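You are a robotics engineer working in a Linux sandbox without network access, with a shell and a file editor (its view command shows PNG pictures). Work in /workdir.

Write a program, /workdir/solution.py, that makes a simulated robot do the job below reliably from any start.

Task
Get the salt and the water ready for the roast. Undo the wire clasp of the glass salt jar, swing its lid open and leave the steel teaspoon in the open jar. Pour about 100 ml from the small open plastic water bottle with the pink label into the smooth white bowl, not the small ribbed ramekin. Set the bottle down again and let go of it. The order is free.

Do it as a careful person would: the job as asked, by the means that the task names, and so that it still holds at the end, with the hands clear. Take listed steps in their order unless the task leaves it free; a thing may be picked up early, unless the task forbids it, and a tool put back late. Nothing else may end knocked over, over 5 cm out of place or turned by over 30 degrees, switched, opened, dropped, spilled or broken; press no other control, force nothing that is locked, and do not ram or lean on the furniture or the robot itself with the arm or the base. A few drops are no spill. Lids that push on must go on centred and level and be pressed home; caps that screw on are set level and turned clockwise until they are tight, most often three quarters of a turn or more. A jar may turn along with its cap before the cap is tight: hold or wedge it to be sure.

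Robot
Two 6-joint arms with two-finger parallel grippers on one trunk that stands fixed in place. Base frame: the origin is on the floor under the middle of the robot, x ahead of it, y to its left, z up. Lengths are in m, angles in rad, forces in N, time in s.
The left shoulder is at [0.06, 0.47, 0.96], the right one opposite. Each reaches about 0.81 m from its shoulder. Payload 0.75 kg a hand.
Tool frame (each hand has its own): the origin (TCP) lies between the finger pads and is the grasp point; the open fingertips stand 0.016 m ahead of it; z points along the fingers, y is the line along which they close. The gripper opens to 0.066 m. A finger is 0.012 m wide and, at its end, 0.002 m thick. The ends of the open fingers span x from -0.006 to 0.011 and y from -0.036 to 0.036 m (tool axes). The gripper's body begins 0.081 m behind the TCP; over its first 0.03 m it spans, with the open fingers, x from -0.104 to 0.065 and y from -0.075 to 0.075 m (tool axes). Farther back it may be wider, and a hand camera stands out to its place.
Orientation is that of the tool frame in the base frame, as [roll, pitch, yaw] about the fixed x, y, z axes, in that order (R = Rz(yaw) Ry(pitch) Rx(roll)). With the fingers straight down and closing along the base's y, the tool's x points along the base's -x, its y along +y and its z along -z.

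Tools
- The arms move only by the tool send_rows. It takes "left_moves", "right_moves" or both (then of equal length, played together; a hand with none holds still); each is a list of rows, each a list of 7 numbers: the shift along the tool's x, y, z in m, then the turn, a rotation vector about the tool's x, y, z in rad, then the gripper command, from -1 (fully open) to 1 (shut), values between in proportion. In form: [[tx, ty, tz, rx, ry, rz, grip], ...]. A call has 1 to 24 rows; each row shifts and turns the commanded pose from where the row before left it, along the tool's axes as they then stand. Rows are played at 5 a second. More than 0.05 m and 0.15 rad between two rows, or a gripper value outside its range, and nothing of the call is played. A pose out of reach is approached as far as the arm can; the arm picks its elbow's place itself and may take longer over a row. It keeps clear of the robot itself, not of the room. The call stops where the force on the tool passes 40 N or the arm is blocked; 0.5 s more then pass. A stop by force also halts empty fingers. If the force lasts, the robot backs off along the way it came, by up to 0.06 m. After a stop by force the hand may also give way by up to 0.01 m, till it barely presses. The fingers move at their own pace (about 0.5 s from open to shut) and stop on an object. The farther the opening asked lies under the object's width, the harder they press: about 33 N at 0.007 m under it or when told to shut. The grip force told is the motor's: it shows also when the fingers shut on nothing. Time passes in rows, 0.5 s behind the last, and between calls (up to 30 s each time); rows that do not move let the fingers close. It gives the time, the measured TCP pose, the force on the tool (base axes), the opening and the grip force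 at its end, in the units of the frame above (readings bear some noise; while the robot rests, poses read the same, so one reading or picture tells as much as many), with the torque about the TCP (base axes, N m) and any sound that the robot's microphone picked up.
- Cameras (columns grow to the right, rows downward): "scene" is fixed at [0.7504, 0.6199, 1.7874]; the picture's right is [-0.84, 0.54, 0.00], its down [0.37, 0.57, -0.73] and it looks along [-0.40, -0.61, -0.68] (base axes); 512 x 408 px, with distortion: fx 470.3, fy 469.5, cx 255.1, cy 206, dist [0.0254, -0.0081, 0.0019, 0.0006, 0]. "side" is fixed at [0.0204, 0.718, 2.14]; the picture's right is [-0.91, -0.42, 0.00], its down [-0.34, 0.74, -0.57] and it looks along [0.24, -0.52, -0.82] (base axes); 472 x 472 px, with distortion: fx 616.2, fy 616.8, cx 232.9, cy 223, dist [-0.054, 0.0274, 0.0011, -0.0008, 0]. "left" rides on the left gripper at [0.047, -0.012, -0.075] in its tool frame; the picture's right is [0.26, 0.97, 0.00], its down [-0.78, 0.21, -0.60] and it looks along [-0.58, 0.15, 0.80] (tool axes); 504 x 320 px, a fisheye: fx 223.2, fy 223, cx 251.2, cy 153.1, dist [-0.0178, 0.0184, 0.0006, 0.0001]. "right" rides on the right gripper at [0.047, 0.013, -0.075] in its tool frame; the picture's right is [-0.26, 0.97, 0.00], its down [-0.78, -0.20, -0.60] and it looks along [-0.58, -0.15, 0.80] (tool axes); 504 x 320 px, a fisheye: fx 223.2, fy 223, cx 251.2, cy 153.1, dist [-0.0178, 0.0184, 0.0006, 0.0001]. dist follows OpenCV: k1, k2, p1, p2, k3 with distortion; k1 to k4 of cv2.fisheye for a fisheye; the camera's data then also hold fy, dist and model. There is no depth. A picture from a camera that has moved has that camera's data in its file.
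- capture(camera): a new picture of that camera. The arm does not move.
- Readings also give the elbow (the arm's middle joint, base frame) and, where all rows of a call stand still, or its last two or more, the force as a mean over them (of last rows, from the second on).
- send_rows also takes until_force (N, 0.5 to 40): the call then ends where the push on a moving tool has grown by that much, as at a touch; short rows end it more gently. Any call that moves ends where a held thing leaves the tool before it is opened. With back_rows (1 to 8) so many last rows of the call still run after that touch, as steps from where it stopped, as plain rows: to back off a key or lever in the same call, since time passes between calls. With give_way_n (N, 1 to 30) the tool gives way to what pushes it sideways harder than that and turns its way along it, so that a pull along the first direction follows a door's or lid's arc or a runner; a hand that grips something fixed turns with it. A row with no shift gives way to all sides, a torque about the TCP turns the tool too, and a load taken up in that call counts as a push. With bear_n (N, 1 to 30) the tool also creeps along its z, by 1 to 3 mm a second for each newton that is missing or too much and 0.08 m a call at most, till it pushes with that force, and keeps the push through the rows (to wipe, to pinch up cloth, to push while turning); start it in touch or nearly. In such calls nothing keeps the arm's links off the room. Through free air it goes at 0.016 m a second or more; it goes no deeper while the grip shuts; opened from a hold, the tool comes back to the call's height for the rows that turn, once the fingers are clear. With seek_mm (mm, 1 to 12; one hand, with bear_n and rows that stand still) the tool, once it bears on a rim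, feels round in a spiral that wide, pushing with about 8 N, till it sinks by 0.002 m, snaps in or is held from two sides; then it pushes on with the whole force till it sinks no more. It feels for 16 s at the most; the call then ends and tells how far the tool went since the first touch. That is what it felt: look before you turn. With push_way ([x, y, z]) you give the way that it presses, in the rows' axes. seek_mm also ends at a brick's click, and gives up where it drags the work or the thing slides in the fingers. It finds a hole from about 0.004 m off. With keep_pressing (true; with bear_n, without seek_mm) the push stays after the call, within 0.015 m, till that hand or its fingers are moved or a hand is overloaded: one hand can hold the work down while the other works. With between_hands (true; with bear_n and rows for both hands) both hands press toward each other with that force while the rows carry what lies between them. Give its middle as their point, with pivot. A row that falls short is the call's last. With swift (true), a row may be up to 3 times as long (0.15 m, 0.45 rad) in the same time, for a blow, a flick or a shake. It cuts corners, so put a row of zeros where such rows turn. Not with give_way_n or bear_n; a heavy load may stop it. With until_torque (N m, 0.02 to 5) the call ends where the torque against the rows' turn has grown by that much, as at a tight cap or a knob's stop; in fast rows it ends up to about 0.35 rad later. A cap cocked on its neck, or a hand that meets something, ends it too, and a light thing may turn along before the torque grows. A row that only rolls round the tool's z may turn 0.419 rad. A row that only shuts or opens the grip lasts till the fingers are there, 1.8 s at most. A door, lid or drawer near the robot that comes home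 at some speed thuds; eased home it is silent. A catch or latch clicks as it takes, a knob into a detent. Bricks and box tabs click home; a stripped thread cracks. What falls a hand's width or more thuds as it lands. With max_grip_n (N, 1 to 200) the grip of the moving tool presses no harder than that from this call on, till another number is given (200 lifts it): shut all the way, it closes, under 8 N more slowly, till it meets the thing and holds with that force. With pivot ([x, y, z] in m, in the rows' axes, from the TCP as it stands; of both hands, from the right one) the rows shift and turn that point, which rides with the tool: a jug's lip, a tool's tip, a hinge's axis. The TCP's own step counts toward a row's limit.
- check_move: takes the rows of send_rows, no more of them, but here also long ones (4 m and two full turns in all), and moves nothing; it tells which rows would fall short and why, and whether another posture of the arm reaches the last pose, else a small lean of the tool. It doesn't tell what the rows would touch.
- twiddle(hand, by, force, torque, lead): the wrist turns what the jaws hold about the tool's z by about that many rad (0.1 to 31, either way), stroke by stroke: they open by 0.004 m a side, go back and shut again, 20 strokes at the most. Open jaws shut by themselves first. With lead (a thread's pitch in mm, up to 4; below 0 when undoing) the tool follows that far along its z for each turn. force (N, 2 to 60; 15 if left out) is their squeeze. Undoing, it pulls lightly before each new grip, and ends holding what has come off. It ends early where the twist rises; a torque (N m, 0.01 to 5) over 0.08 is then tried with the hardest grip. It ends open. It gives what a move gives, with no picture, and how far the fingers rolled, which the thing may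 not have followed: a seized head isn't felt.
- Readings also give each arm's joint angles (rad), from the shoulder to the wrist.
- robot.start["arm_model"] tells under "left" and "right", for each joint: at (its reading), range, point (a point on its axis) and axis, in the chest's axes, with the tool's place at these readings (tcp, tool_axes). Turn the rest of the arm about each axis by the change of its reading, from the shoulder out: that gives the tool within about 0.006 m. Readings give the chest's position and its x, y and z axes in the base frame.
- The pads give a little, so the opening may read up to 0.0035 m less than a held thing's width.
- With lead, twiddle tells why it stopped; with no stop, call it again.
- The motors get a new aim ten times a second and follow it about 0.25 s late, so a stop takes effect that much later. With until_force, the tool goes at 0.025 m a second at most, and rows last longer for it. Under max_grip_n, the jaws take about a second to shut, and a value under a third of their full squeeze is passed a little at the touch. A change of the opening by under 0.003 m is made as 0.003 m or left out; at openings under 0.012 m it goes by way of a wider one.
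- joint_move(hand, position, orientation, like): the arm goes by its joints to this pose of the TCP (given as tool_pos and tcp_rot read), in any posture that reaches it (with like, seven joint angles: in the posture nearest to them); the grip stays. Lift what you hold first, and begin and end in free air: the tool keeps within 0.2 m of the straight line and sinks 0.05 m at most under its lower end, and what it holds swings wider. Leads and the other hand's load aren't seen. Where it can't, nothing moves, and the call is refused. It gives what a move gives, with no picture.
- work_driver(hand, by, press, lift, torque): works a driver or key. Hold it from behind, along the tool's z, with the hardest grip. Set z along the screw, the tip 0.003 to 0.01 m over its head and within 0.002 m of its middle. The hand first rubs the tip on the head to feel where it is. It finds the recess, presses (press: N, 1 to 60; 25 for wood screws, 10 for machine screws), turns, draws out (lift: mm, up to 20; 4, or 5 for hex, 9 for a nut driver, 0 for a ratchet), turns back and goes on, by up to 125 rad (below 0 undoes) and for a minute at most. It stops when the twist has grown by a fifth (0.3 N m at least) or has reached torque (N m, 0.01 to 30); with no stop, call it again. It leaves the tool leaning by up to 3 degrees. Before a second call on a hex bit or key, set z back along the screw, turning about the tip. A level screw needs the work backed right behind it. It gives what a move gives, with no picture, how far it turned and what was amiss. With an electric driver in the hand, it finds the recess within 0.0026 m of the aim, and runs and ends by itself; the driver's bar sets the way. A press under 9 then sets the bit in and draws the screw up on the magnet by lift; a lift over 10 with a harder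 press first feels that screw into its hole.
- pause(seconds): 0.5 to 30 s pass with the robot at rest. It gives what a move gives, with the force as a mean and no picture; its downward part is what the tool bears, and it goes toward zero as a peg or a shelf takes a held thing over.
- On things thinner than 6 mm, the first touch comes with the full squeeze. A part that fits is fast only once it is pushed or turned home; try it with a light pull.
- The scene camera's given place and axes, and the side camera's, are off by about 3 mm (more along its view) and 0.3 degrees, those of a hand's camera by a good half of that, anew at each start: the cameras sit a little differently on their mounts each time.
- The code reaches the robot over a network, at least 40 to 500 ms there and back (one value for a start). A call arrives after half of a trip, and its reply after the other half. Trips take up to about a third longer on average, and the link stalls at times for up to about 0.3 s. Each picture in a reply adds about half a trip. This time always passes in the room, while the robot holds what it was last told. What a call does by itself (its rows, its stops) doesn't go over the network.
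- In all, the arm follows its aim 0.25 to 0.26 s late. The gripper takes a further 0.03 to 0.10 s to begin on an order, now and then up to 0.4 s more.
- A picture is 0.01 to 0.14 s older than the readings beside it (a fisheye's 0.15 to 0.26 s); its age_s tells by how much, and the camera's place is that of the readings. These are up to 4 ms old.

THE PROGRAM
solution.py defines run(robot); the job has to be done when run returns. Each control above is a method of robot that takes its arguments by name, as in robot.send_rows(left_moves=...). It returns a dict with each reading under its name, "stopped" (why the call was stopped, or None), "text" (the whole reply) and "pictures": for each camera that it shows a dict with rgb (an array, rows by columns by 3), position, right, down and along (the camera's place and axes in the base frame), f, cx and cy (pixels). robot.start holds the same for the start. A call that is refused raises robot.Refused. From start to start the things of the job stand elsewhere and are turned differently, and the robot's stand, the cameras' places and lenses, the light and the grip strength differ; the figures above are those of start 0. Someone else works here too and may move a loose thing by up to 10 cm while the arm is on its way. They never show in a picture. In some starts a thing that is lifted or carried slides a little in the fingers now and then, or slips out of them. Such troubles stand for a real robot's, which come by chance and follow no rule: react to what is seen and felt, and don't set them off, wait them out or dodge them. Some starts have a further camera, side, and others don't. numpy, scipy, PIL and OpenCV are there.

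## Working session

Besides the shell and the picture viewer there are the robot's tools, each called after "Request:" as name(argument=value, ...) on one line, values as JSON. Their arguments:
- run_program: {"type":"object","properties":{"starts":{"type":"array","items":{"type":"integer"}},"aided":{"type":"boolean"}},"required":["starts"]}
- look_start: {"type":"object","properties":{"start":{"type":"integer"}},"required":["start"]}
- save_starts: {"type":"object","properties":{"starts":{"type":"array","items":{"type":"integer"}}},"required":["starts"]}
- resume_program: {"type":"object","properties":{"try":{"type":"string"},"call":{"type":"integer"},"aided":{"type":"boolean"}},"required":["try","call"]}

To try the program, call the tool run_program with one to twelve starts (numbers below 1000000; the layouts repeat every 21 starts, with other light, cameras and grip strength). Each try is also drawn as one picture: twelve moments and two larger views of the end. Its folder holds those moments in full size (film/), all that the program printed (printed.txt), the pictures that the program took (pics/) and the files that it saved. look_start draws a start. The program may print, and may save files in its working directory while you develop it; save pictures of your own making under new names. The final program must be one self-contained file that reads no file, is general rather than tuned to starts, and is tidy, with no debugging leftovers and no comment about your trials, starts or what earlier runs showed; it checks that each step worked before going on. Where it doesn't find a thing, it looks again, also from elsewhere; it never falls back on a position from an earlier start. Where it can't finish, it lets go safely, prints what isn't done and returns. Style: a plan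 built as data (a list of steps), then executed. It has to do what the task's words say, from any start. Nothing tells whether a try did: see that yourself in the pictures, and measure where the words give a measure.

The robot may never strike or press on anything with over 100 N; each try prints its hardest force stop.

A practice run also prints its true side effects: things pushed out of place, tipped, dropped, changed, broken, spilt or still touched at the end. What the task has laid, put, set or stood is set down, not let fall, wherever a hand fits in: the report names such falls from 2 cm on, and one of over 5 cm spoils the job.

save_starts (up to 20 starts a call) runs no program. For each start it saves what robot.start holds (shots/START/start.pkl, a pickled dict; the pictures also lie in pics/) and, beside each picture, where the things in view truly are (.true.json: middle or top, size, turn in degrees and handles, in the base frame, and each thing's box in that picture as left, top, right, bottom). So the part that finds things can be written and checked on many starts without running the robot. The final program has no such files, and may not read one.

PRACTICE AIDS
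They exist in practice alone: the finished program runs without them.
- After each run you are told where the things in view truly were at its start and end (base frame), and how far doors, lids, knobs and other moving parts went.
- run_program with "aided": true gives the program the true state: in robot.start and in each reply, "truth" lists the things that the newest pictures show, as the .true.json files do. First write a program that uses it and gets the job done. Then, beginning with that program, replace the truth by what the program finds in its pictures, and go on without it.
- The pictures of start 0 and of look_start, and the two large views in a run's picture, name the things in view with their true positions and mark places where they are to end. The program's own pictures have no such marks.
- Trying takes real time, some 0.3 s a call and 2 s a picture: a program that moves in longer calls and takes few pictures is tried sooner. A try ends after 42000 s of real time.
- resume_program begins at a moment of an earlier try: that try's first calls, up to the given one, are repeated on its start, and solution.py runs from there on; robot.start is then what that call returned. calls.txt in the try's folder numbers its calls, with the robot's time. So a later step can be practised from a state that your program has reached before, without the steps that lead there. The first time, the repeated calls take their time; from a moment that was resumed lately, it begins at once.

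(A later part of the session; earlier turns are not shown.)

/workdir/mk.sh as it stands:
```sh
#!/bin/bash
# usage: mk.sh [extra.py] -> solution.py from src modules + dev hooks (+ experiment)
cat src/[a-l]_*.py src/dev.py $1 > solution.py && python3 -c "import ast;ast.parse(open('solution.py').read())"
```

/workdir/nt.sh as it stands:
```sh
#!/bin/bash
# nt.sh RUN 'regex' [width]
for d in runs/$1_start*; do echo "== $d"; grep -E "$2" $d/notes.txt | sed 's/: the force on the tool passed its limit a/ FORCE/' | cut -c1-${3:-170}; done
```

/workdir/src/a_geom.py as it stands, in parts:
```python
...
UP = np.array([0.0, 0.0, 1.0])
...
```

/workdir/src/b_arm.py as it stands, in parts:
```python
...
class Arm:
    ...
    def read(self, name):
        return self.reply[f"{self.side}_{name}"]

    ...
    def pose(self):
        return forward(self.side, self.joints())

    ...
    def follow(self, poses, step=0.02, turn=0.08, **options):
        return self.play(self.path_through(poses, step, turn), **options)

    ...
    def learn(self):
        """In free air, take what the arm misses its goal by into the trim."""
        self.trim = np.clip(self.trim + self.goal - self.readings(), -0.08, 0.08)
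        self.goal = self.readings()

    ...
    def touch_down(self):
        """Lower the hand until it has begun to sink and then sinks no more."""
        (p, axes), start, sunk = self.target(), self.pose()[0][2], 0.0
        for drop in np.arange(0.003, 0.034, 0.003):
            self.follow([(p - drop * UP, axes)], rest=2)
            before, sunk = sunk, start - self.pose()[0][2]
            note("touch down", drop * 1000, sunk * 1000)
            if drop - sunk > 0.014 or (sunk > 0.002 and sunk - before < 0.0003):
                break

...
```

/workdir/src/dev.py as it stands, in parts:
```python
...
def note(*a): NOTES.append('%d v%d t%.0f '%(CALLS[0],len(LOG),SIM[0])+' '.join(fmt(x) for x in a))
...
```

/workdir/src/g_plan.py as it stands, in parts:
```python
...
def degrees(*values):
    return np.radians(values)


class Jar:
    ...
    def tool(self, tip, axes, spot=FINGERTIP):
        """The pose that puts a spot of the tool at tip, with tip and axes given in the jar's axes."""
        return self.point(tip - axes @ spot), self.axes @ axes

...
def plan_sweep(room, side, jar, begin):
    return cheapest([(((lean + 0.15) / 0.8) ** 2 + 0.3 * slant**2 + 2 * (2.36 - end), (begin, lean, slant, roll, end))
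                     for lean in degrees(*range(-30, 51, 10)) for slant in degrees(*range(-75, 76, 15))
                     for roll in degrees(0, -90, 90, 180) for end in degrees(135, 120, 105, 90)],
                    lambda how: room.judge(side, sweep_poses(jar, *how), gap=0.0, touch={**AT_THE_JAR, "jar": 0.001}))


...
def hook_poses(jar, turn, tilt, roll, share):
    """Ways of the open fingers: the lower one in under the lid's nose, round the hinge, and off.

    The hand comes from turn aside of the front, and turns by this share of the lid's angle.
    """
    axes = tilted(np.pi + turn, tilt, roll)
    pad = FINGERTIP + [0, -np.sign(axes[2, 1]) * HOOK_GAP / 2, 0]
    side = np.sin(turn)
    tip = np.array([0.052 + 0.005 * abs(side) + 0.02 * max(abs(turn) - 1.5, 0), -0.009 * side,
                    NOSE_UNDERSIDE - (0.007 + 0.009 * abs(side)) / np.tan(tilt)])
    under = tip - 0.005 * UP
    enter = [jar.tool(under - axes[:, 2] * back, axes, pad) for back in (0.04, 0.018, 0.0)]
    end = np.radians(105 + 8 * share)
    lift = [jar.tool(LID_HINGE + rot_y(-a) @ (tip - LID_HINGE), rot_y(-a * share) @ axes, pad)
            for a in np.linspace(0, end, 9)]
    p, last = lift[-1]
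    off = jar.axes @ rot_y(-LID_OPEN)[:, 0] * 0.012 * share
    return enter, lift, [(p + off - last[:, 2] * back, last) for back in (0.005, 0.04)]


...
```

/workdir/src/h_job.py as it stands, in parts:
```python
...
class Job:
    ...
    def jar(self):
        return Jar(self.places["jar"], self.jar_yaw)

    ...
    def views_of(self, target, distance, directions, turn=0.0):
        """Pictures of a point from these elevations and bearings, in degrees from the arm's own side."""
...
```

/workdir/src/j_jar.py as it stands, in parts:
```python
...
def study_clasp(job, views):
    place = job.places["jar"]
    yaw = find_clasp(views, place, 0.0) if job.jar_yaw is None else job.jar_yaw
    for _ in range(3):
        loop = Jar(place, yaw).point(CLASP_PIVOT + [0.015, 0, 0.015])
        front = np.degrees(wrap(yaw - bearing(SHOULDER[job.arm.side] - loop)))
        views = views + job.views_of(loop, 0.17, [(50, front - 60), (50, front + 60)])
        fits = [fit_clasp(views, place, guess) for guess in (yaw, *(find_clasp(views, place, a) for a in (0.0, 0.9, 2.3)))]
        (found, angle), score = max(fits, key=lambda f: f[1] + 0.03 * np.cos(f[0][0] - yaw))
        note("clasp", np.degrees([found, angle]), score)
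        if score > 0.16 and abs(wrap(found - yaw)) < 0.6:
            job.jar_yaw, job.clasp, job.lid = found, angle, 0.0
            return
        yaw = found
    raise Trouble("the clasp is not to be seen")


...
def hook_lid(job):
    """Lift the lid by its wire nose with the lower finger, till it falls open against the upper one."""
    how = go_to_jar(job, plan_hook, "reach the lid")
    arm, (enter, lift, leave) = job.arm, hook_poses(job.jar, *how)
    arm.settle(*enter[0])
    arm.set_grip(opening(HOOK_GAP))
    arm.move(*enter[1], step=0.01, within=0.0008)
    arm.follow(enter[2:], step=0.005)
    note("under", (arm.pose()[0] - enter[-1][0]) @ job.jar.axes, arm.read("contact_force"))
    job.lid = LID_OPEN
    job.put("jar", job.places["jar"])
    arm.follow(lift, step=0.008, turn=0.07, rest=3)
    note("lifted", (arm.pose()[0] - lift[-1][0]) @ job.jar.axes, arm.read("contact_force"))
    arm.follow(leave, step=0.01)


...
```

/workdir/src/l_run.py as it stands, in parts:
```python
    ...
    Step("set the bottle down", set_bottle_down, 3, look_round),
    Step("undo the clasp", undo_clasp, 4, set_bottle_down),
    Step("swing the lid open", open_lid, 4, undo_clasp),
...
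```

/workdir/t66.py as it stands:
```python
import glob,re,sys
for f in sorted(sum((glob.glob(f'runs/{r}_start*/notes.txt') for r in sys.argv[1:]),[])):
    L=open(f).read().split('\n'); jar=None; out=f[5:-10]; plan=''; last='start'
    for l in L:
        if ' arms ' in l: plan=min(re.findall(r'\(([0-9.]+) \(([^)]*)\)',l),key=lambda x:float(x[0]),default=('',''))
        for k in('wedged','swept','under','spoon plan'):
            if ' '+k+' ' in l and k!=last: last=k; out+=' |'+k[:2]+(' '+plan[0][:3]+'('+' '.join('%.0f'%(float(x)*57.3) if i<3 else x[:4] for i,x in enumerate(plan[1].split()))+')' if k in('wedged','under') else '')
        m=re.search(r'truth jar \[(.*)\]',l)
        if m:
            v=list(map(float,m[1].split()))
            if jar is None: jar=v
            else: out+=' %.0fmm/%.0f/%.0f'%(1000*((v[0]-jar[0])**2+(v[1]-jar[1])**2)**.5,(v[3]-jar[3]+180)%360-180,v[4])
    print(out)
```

```bash
cd /workdir && python3 - <<'E'
def sub(f,a,b):
    s=open(f).read(); assert s.count(a)==1,(f,a,s.count(a)); open(f,'w').write(s.replace(a,b))
sub('src/j_jar.py','''        views = views + job.views_of(loop, 0.17, [(50, front - 60), (50, front + 60)])
''','''        close = job.views_of(loop, 0.17, [(50, front - 60), (50, front + 60)])
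        if len(close) < 2:
            close += job.views_of(loop, 0.17, [(65, -45), (65, 45)])
        views = views + close
''')
sub('src/g_plan.py','''for end in degrees(135, 120, 105, 90)],''','''for end in degrees(135, 120, 105, 90, 60, 45) if end > begin + 0.6],''')
sub('src/g_plan.py','''    under = tip - 0.005 * UP
    enter = [jar.tool(under - axes[:, 2] * back, axes, pad) for back in (0.04, 0.018, 0.0)]''','''    under = tip - 0.006 * UP
    enter = [jar.tool(under - axes[:, 2] * back, axes, pad) for back in (0.04, 0.022, 0.015, 0.008, 0.0)]''')
sub('src/j_jar.py','''    arm.follow(enter[2:], step=0.005)
''','''    for pose in enter[2:]:
        arm.follow([pose], step=0.005)
        note("under", (arm.pose()[0] - pose[0]) @ job.jar.axes)
        arm.learn()
''')
sub('src/j_jar.py','''    note("under", (arm.pose()[0] - enter[-1][0]) @ job.jar.axes, arm.read("contact_force"))
''','')
sub('src/b_arm.py','sunk > 0.002 and','sunk > 0.007 and')
sub('src/l_run.py','undo_clasp, 4,','undo_clasp, 5,')
E
./mk.sh
```

```text
(no output)
```

Request:
run_program(starts=[52,54,56,57,58,59,62,103], aided=true)

```text
start 52: the program ran to its end; ended at 628 s after 481 calls; force stops 0; side effects: none; picture: runs/033_start52/film.png
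truly, at the start (base frame, m): wire clasp middle [0.451, 0.059, 1.029], turned to 0.0 degrees (shut 0.0, open 150.0); salt jar lid middle [0.466, 0.004, 1.03], turned to -0.0 degrees (shut 0.0, open 125.0); teaspoon middle [0.342, 0.155, 0.897], turned -6.0 degrees; salt jar middle [0.466, 0.004, 0.954], turned -165.0 degrees; water bottle middle [0.424, 0.239, 0.971], turned 91.0 degrees; white bowl middle [0.64, 0.074, 0.925], turned -99.0 degrees; rosemary sprig middle [0.318, -0.423, 0.968], turned 165.0 degrees; tomato wedge middle [0.294, -0.487, 0.95], turned -65.0 degrees; tomato wedge middle [0.334, -0.482, 0.949], turned -5.0 degrees; white onion slice middle [0.283, -0.403, 0.959], turned -90.0 degrees; rosemary sprig middle [0.345, -0.448, 0.95], turned 126.0 degrees; red pepper strip middle [0.29, -0.43, 0.944], turned -9.0 degrees; potato chunk middle [0.263, -0.411, 0.953], turned 150.0 degrees; rosemary sprig middle [0.384, -0.479, 0.953], turned -64.0 degrees; potato chunk middle [0.289, -0.461, 0.929], turned -5.0 degrees; potato chunk middle [0.341, -0.52, 0.937], turned -99.0 degrees
truly, at the end (base frame, m): wire clasp middle [0.449, 0.081, 0.995], turned to 105.3 degrees (shut 0.0, open 150.0); salt jar lid middle [0.492, -0.086, 1.063], turned to 125.0 degrees (shut 0.0, open 125.0); teaspoon middle [0.478, -0.003, 0.978], turned 143.0 degrees; salt jar middle [0.469, 0.003, 0.954], turned -165.0 degrees; water bottle middle [0.428, 0.235, 0.971], turned 104.0 degrees; white bowl middle [0.64, 0.074, 0.925], turned -99.0 degrees; white onion slice middle [0.283, -0.403, 0.959], turned -90.0 degrees; rosemary sprig middle [0.318, -0.423, 0.968], turned 165.0 degrees; tomato wedge middle [0.294, -0.487, 0.95], turned -65.0 degrees; potato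 chunk middle [0.263, -0.411, 0.953], turned 150.0 degrees; red pepper strip middle [0.29, -0.43, 0.944], turned -9.0 degrees; tomato wedge middle [0.334, -0.482, 0.949], turned -5.0 degrees; potato chunk middle [0.289, -0.461, 0.929], turned -5.0 degrees; rosemary sprig middle [0.345, -0.448, 0.95], turned 126.0 degrees; pan handle middle [0.24, -0.427, 0.922], turned to -0.0 degrees (shut 0.0, open 95.0); green pepper strip middle [0.237, -0.336, 0.951], turned -23.0 degrees
truly, parts that move: wire clasp turns from 0 (shut) to 150 (open) degrees: 0 at the start, 0 to 111.3 on the way, 105.3 at the end; salt jar lid turns from 0 (shut) to 125 (open) degrees: -0 at the start, -0 to 125 on the way, 125 at the end; pan handle turns from 0 (shut) to 95 (open) degrees: -0 at the start, -0 to -0 on the way, -0 at the end; cutlery drawer slides from 0 (shut) to 400 (open) mm: 0 at the start, 0 to 0 on the way, 0 at the end

start 54: the program ran to its end; ended at 546 s after 443 calls; force stops 0; side effects: none; picture: runs/033_start54/film.png
truly, at the start (base frame, m): wire clasp middle [0.439, 0.094, 1.029], turned to 0.0 degrees (shut 0.0, open 150.0); salt jar lid middle [0.456, 0.04, 1.03], turned to -0.0 degrees (shut 0.0, open 125.0); teaspoon middle [0.461, 0.199, 0.897], turned -40.0 degrees; salt jar middle [0.456, 0.04, 0.954], turned -162.0 degrees; water bottle middle [0.379, 0.333, 0.971], turned 64.0 degrees; white bowl middle [0.686, 0.093, 0.925], turned 73.0 degrees; tomato wedge middle [0.344, -0.437, 0.95], turned -65.0 degrees; rosemary sprig middle [0.368, -0.373, 0.968], turned 165.0 degrees; tomato wedge middle [0.384, -0.432, 0.949], turned -5.0 degrees; white onion slice middle [0.333, -0.353, 0.959], turned -90.0 degrees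; red pepper strip middle [0.34, -0.38, 0.944], turned -9.0 degrees; potato chunk middle [0.313, -0.361, 0.953], turned 150.0 degrees; tomato wedge middle [0.364, -0.467, 0.926], turned -69.0 degrees; potato chunk middle [0.339, -0.411, 0.929], turned -5.0 degrees; potato chunk middle [0.391, -0.47, 0.937], turned -99.0 degrees; rosemary sprig middle [0.395, -0.398, 0.95], turned 126.0 degrees
truly, at the end (base frame, m): wire clasp middle [0.44, 0.107, 0.982], turned to 140.0 degrees (shut 0.0, open 150.0); salt jar lid middle [0.483, -0.051, 1.063], turned to 125.0 degrees (shut 0.0, open 125.0); teaspoon middle [0.466, 0.026, 0.981], turned 120.0 degrees; salt jar middle [0.459, 0.037, 0.954], turned -165.0 degrees; water bottle middle [0.38, 0.333, 0.971], turned 64.0 degrees; white bowl middle [0.686, 0.093, 0.925], turned 73.0 degrees; tomato wedge middle [0.344, -0.437, 0.95], turned -65.0 degrees; potato chunk middle [0.313, -0.361, 0.953], turned 150.0 degrees; white onion slice middle [0.333, -0.353, 0.959], turned -90.0 degrees; rosemary sprig middle [0.368, -0.373, 0.968], turned 165.0 degrees; red pepper strip middle [0.34, -0.38, 0.944], turned -9.0 degrees; tomato wedge middle [0.384, -0.432, 0.949], turned -5.0 degrees; potato chunk middle [0.339, -0.411, 0.929], turned -5.0 degrees; pan handle middle [0.29, -0.377, 0.922], turned to -0.0 degrees (shut 0.0, open 95.0); tomato wedge middle [0.364, -0.467, 0.926], turned -69.0 degrees; potato chunk middle [0.391, -0.47, 0.937], turned -99.0 degrees
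truly, parts that move: wire clasp turns from 0 (shut) to 150 (open) degrees: 0 at the start, 0 to 140 on the way, 140 at the end; salt jar lid turns from 0 (shut) to 125 (open) degrees: -0 at the start, -0 to 125 on the way, 125 at the end; pan handle turns from 0 (shut) to 95 (open) degrees: -0 at the start, -0 to -0 on the way, -0 at the end; cutlery drawer slides from 0 (shut) to 400 (open) mm: 0 at the start, 0 to 0 on the way, 0 at the end

start 56: the program ran to its end; ended at 599 s after 492 calls; force stops 0; side effects: none; picture: runs/033_start56/film.png
truly, at the start (base frame, m): wire clasp middle [0.307, -0.011, 1.029], turned to 0.0 degrees (shut 0.0, open 150.0); salt jar lid middle [0.364, -0.006, 1.03], turned to -0.0 degrees (shut 0.0, open 125.0); teaspoon middle [0.398, 0.177, 0.897], turned -92.0 degrees; salt jar middle [0.364, -0.006, 0.954], turned -85.0 degrees; water bottle middle [0.48, 0.31, 0.971], turned 119.0 degrees; white bowl middle [0.592, 0.062, 0.925], turned 12.0 degrees; rosemary sprig middle [0.318, -0.423, 0.968], turned 165.0 degrees; tomato wedge middle [0.294, -0.487, 0.95], turned -65.0 degrees; tomato wedge middle [0.334, -0.482, 0.949], turned -5.0 degrees; white onion slice middle [0.283, -0.403, 0.959], turned -90.0 degrees; rosemary sprig middle [0.345, -0.448, 0.95], turned 126.0 degrees; red pepper strip middle [0.29, -0.43, 0.944], turned -9.0 degrees; potato chunk middle [0.263, -0.411, 0.953], turned 150.0 degrees; rosemary sprig middle [0.384, -0.479, 0.953], turned -64.0 degrees; potato chunk middle [0.289, -0.461, 0.929], turned -5.0 degrees; potato chunk middle [0.341, -0.52, 0.937], turned -99.0 degrees
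truly, at the end (base frame, m): wire clasp middle [0.281, -0.011, 1.001], turned to 92.6 degrees (shut 0.0, open 150.0); salt jar lid middle [0.454, 0.004, 1.063], turned to 125.0 degrees (shut 0.0, open 125.0); teaspoon middle [0.371, -0.012, 0.981], turned 148.0 degrees; salt jar middle [0.363, -0.004, 0.954], turned -85.0 degrees; water bottle middle [0.48, 0.311, 0.971], turned 120.0 degrees; white bowl middle [0.592, 0.062, 0.925], turned 12.0 degrees; white onion slice middle [0.283, -0.403, 0.959], turned -90.0 degrees; rosemary sprig middle [0.318, -0.423, 0.968], turned 165.0 degrees; tomato wedge middle [0.294, -0.487, 0.95], turned -65.0 degrees; potato chunk middle [0.263, -0.411, 0.953], turned 150.0 degrees; red pepper strip middle [0.29, -0.43, 0.944], turned -9.0 degrees; tomato wedge middle [0.334, -0.482, 0.949], turned -5.0 degrees; potato chunk middle [0.289, -0.461, 0.929], turned -5.0 degrees; green pepper strip middle [0.237, -0.336, 0.951], turned -23.0 degrees; pan handle middle [0.24, -0.427, 0.922], turned to -0.0 degrees (shut 0.0, open 95.0); rosemary sprig middle [0.345, -0.448, 0.95], turned 126.0 degrees
truly, parts that move: wire clasp turns from 0 (shut) to 150 (open) degrees: 0 at the start, 0 to 111.1 on the way, 92.6 at the end; salt jar lid turns from 0 (shut) to 125 (open) degrees: -0 at the start, -0 to 125 on the way, 125 at the end; pan handle turns from 0 (shut) to 95 (open) degrees: -0 at the start, -0 to -0 on the way, -0 at the end; cutlery drawer slides from 0 (shut) to 400 (open) mm: 0 at the start, 0 to 0 on the way, 0 at the end

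start 57: the program ran to its end; ended at 735 s after 612 calls; force stops 0; side effects: none; picture: runs/033_start57/film.png
truly, at the start (base frame, m): wire clasp middle [0.41, 0.116, 1.029], turned to 0.0 degrees (shut 0.0, open 150.0); salt jar lid middle [0.353, 0.118, 1.03], turned to -0.0 degrees (shut 0.0, open 125.0); teaspoon middle [0.488, 0.26, 0.897], turned 65.0 degrees; salt jar middle [0.353, 0.118, 0.954], turned 88.0 degrees; water bottle middle [0.382, 0.274, 0.971], turned 71.0 degrees; white bowl middle [0.69, 0.175, 0.925], turned -156.0 degrees; tomato wedge middle [0.294, -0.387, 0.95], turned -65.0 degrees; tomato wedge middle [0.334, -0.382, 0.949], turned -5.0 degrees; potato chunk middle [0.341, -0.42, 0.937], turned -99.0 degrees; tomato wedge middle [0.314, -0.417, 0.926], turned -69.0 degrees; rosemary sprig middle [0.384, -0.379, 0.953], turned -64.0 degrees; rosemary sprig middle [0.318, -0.323, 0.968], turned 165.0 degrees; rosemary sprig middle [0.345, -0.348, 0.95], turned 126.0 degrees; red onion slice middle [0.335, -0.383, 0.927], turned 84.0 degrees; potato chunk middle [0.289, -0.361, 0.929], turned -5.0 degrees; potato chunk middle [0.377, -0.415, 0.925], turned -124.0 degrees
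truly, at the end (base frame, m): wire clasp middle [0.412, 0.107, 0.981], turned to 144.2 degrees (shut 0.0, open 150.0); salt jar lid middle [0.253, 0.138, 1.063], turned to 125.0 degrees (shut 0.0, open 125.0); teaspoon middle [0.34, 0.112, 0.979], turned 68.0 degrees; salt jar middle [0.343, 0.12, 0.954], turned 79.0 degrees; water bottle middle [0.381, 0.275, 0.971], turned 71.0 degrees; white bowl middle [0.69, 0.175, 0.925], turned -156.0 degrees; tomato wedge middle [0.294, -0.387, 0.95], turned -65.0 degrees; tomato wedge middle [0.334, -0.382, 0.949], turned -5.0 degrees; tomato wedge middle [0.314, -0.417, 0.926], turned -69.0 degrees; rosemary sprig middle [0.318, -0.323, 0.968], turned 165.0 degrees; potato chunk middle [0.341, -0.42, 0.937], turned -99.0 degrees; potato chunk middle [0.289, -0.361, 0.929], turned -5.0 degrees; red pepper strip middle [0.29, -0.33, 0.944], turned -9.0 degrees; white onion slice middle [0.283, -0.303, 0.959], turned -90.0 degrees; potato chunk middle [0.263, -0.311, 0.953], turned 150.0 degrees; rosemary sprig middle [0.345, -0.348, 0.95], turned 126.0 degrees
truly, parts that move: wire clasp turns from 0 (shut) to 150 (open) degrees: 0 at the start, 0 to 144.2 on the way, 144.2 at the end; salt jar lid turns from 0 (shut) to 125 (open) degrees: -0 at the start, -0 to 125 on the way, 125 at the end; cutlery drawer slides from 0 (shut) to 400 (open) mm: 0 at the start, 0 to 0 on the way, 0 at the end

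start 58: the program ran to its end; ended at 795 s after 474 calls; force stops 0; side effects: none; picture: runs/033_start58/film.png
truly, at the start (base frame, m): wire clasp middle [0.405, -0.185, 1.029], turned to 0.0 degrees (shut 0.0, open 150.0); salt jar lid middle [0.45, -0.22, 1.03], turned to -0.0 degrees (shut 0.0, open 125.0); teaspoon middle [0.438, 0.031, 0.897], turned 175.0 degrees; salt jar middle [0.45, -0.22, 0.954], turned -128.0 degrees; water bottle middle [0.569, 0.055, 0.971], turned 111.0 degrees; white bowl middle [0.623, -0.176, 0.925], turned 94.0 degrees; rosemary sprig middle [0.371, -0.447, 0.959], turned 14.0 degrees; potato chunk middle [0.331, -0.468, 0.963], turned -29.0 degrees; green pepper strip middle [0.415, -0.418, 0.939], turned 179.0 degrees; potato chunk middle [0.366, -0.447, 0.931], turned -54.0 degrees; rosemary sprig middle [0.497, -0.403, 0.966], turned 134.0 degrees; rosemary sprig middle [0.372, -0.478, 0.966], turned -92.0 degrees; potato chunk middle [0.271, -0.499, 0.97], turned -120.0 degrees; potato chunk middle [0.404, -0.437, 0.939], turned 109.0 degrees; water bottle cap middle [0.45, 0.22, 0.898], turned -180.0 degrees; orange pepper strip middle [0.461, -0.428, 0.948], turned 161.0 degrees
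truly, at the end (base frame, m): wire clasp middle [0.398, -0.179, 0.98], turned to 147.8 degrees (shut 0.0, open 150.0); salt jar lid middle [0.525, -0.277, 1.063], turned to 125.0 degrees (shut 0.0, open 125.0); teaspoon middle [0.462, -0.228, 0.978], turned 144.0 degrees; salt jar middle [0.453, -0.221, 0.954], turned -128.0 degrees; water bottle middle [0.577, 0.0, 0.971], turned 96.0 degrees; white bowl middle [0.623, -0.176, 0.925], turned 94.0 degrees; potato chunk middle [0.271, -0.499, 0.97], turned -120.0 degrees; potato chunk middle [0.331, -0.468, 0.963], turned -29.0 degrees; green pepper strip middle [0.287, -0.536, 0.951], turned -23.0 degrees; red onion slice middle [0.327, -0.509, 0.952], turned 2.0 degrees; potato chunk middle [0.291, -0.484, 0.936], turned 79.0 degrees; rosemary sprig middle [0.369, -0.518, 0.973], turned -146.0 degrees; rosemary sprig middle [0.372, -0.478, 0.966], turned -92.0 degrees; tomato wedge middle [0.298, -0.522, 0.928], turned 149.0 degrees; green pepper strip middle [0.344, -0.531, 0.95], turned 172.0 degrees; rosemary sprig middle [0.371, -0.447, 0.959], turned 14.0 degrees
truly, parts that move: wire clasp turns from 0 (shut) to 150 (open) degrees: 0 at the start, 0 to 147.8 on the way, 147.8 at the end; salt jar lid turns from 0 (shut) to 125 (open) degrees: -0 at the start, -0 to 125 on the way, 125 at the end; cutlery drawer slides from 0 (shut) to 400 (open) mm: 0 at the start, 0 to 0 on the way, 0 at the end

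start 59: the program ran to its end; ended at 851 s after 650 calls; force stops 0; side effects: none; picture: runs/033_start59/film.png
truly, at the start (base frame, m): wire clasp middle [0.484, 0.074, 1.029], turned to 0.0 degrees (shut 0.0, open 150.0); salt jar lid middle [0.427, 0.07, 1.03], turned to -0.0 degrees (shut 0.0, open 125.0); teaspoon middle [0.343, 0.206, 0.897], turned 148.0 degrees; salt jar middle [0.427, 0.07, 0.954], turned 94.0 degrees; water bottle middle [0.486, 0.315, 0.971], turned 180.0 degrees; white bowl middle [0.6, 0.15, 0.925], turned 106.0 degrees; tomato wedge middle [0.294, -0.387, 0.95], turned -65.0 degrees; tomato wedge middle [0.334, -0.382, 0.949], turned -5.0 degrees; potato chunk middle [0.341, -0.42, 0.937], turned -99.0 degrees; tomato wedge middle [0.314, -0.417, 0.926], turned -69.0 degrees; rosemary sprig middle [0.384, -0.379, 0.953], turned -64.0 degrees; rosemary sprig middle [0.318, -0.323, 0.968], turned 165.0 degrees; rosemary sprig middle [0.345, -0.348, 0.95], turned 126.0 degrees; red onion slice middle [0.335, -0.383, 0.927], turned 84.0 degrees; potato chunk middle [0.289, -0.361, 0.929], turned -5.0 degrees; potato chunk middle [0.377, -0.415, 0.925], turned -124.0 degrees
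truly, at the end (base frame, m): wire clasp middle [0.495, 0.081, 0.981], turned to 145.8 degrees (shut 0.0, open 150.0); salt jar lid middle [0.334, 0.068, 1.063], turned to 125.0 degrees (shut 0.0, open 125.0); teaspoon middle [0.414, 0.062, 0.981], turned 40.0 degrees; salt jar middle [0.425, 0.075, 0.954], turned 94.0 degrees; water bottle middle [0.492, 0.312, 0.971], turned 173.0 degrees; white bowl middle [0.6, 0.15, 0.925], turned 106.0 degrees; tomato wedge middle [0.294, -0.387, 0.95], turned -65.0 degrees; tomato wedge middle [0.334, -0.382, 0.949], turned -5.0 degrees; tomato wedge middle [0.314, -0.417, 0.926], turned -69.0 degrees; potato chunk middle [0.341, -0.42, 0.937], turned -99.0 degrees; rosemary sprig middle [0.318, -0.323, 0.968], turned 165.0 degrees; potato chunk middle [0.289, -0.361, 0.929], turned -5.0 degrees; red pepper strip middle [0.29, -0.33, 0.944], turned -9.0 degrees; white onion slice middle [0.283, -0.303, 0.959], turned -90.0 degrees; potato chunk middle [0.263, -0.311, 0.953], turned 150.0 degrees; rosemary sprig middle [0.345, -0.348, 0.95], turned 126.0 degrees
truly, parts that move: wire clasp turns from 0 (shut) to 150 (open) degrees: 0 at the start, 0 to 145.8 on the way, 145.8 at the end; salt jar lid turns from 0 (shut) to 125 (open) degrees: -0 at the start, -0 to 125 on the way, 125 at the end; cutlery drawer slides from 0 (shut) to 400 (open) mm: 0 at the start, 0 to 0 on the way, 0 at the end

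start 62: the program ran to its end; ended at 599 s after 449 calls; force stops 0; side effects: none; picture: runs/033_start62/film.png
truly, at the start (base frame, m): wire clasp middle [0.309, -0.083, 1.029], turned to 0.0 degrees (shut 0.0, open 150.0); salt jar lid middle [0.331, -0.03, 1.03], turned to -0.0 degrees (shut 0.0, open 125.0); teaspoon middle [0.424, 0.15, 0.897], turned -15.0 degrees; salt jar middle [0.331, -0.03, 0.954], turned -22.0 degrees; water bottle middle [0.349, 0.297, 0.971], turned -175.0 degrees; white bowl middle [0.647, 0.04, 0.925], turned -92.0 degrees; rosemary sprig middle [0.318, -0.423, 0.968], turned 165.0 degrees; tomato wedge middle [0.294, -0.487, 0.95], turned -65.0 degrees; tomato wedge middle [0.334, -0.482, 0.949], turned -5.0 degrees; white onion slice middle [0.283, -0.403, 0.959], turned -90.0 degrees; rosemary sprig middle [0.345, -0.448, 0.95], turned 126.0 degrees; red pepper strip middle [0.29, -0.43, 0.944], turned -9.0 degrees; potato chunk middle [0.263, -0.411, 0.953], turned 150.0 degrees; rosemary sprig middle [0.384, -0.479, 0.953], turned -64.0 degrees; potato chunk middle [0.289, -0.461, 0.929], turned -5.0 degrees; potato chunk middle [0.341, -0.52, 0.937], turned -99.0 degrees
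truly, at the end (base frame, m): wire clasp middle [0.302, -0.093, 0.981], turned to 145.4 degrees (shut 0.0, open 150.0); salt jar lid middle [0.368, 0.054, 1.063], turned to 125.0 degrees (shut 0.0, open 125.0); teaspoon middle [0.347, -0.024, 0.982], turned -147.0 degrees; salt jar middle [0.331, -0.029, 0.954], turned -24.0 degrees; water bottle middle [0.349, 0.295, 0.971], turned -172.0 degrees; white bowl middle [0.647, 0.04, 0.925], turned -92.0 degrees; white onion slice middle [0.283, -0.403, 0.959], turned -90.0 degrees; rosemary sprig middle [0.318, -0.423, 0.968], turned 165.0 degrees; tomato wedge middle [0.294, -0.487, 0.95], turned -65.0 degrees; potato chunk middle [0.263, -0.411, 0.953], turned 150.0 degrees; red pepper strip middle [0.29, -0.43, 0.944], turned -9.0 degrees; tomato wedge middle [0.334, -0.482, 0.949], turned -5.0 degrees; potato chunk middle [0.289, -0.461, 0.929], turned -5.0 degrees; rosemary sprig middle [0.345, -0.448, 0.95], turned 126.0 degrees; green pepper strip middle [0.237, -0.336, 0.951], turned -23.0 degrees; pan handle middle [0.24, -0.427, 0.922], turned to -0.0 degrees (shut 0.0, open 95.0)
truly, parts that move: wire clasp turns from 0 (shut) to 150 (open) degrees: 0 at the start, 0 to 145.4 on the way, 145.4 at the end; salt jar lid turns from 0 (shut) to 125 (open) degrees: -0 at the start, -0 to 125 on the way, 125 at the end; pan handle turns from 0 (shut) to 95 (open) degrees: -0 at the start, -0 to -0 on the way, -0 at the end

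start 103: the program ran to its end; ended at 819 s after 662 calls; force stops 0; side effects: none; picture: runs/033_start103/film.png
truly, at the start (base frame, m): wire clasp middle [0.663, -0.097, 1.029], turned to 0.0 degrees (shut 0.0, open 150.0); salt jar lid middle [0.606, -0.093, 1.03], turned to -0.0 degrees (shut 0.0, open 125.0); teaspoon middle [0.406, -0.009, 0.897], turned 94.0 degrees; salt jar middle [0.606, -0.093, 0.954], turned 86.0 degrees; water bottle middle [0.507, 0.272, 0.971], turned -89.0 degrees; white bowl middle [0.629, 0.056, 0.925], turned 175.0 degrees; white onion slice middle [0.333, -0.453, 0.959], turned -90.0 degrees; rosemary sprig middle [0.368, -0.473, 0.968], turned 165.0 degrees; potato chunk middle [0.313, -0.461, 0.953], turned 150.0 degrees; red pepper strip middle [0.34, -0.48, 0.944], turned -9.0 degrees; tomato wedge middle [0.344, -0.537, 0.95], turned -65.0 degrees; rosemary sprig middle [0.369, -0.368, 0.973], turned -146.0 degrees; green pepper strip middle [0.287, -0.386, 0.951], turned -23.0 degrees; potato chunk middle [0.327, -0.428, 0.939], turned -179.0 degrees; rosemary sprig middle [0.395, -0.498, 0.95], turned 126.0 degrees; tomato wedge middle [0.384, -0.532, 0.949], turned -5.0 degrees
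truly, at the end (base frame, m): wire clasp middle [0.686, -0.129, 1.011], turned to 69.4 degrees (shut 0.0, open 150.0); salt jar lid middle [0.518, -0.092, 1.063], turned to 125.0 degrees (shut 0.0, open 125.0); teaspoon middle [0.617, -0.119, 0.982], turned 133.0 degrees; salt jar middle [0.607, -0.112, 0.954], turned 77.0 degrees; water bottle middle [0.506, 0.268, 0.971], turned -88.0 degrees; white bowl middle [0.629, 0.056, 0.925], turned 175.0 degrees; white onion slice middle [0.333, -0.453, 0.959], turned -90.0 degrees; potato chunk middle [0.271, -0.349, 0.97], turned -120.0 degrees; potato chunk middle [0.313, -0.461, 0.953], turned 150.0 degrees; green pepper strip middle [0.287, -0.386, 0.951], turned -23.0 degrees; rosemary sprig middle [0.368, -0.473, 0.968], turned 165.0 degrees; red pepper strip middle [0.34, -0.48, 0.944], turned -9.0 degrees; tomato wedge middle [0.344, -0.537, 0.95], turned -65.0 degrees; potato chunk middle [0.327, -0.428, 0.939], turned -179.0 degrees; pan handle middle [0.29, -0.477, 0.922], turned to -0.0 degrees (shut 0.0, open 95.0); potato chunk middle [0.291, -0.401, 0.93], turned 170.0 degrees
truly, parts that move: wire clasp turns from 0 (shut) to 150 (open) degrees: 0 at the start, 0 to 69.4 on the way, 69.4 at the end; salt jar lid turns from 0 (shut) to 125 (open) degrees: -0 at the start, -0 to 125 on the way, 125 at the end; pan handle turns from 0 (shut) to 95 (open) degrees: -0 at the start, -0 to -0 on the way, -0 at the end; cutlery drawer slides from 0 (shut) to 400 (open) mm: 0 at the start, 0 to 0 on the way, 0 at the end
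```

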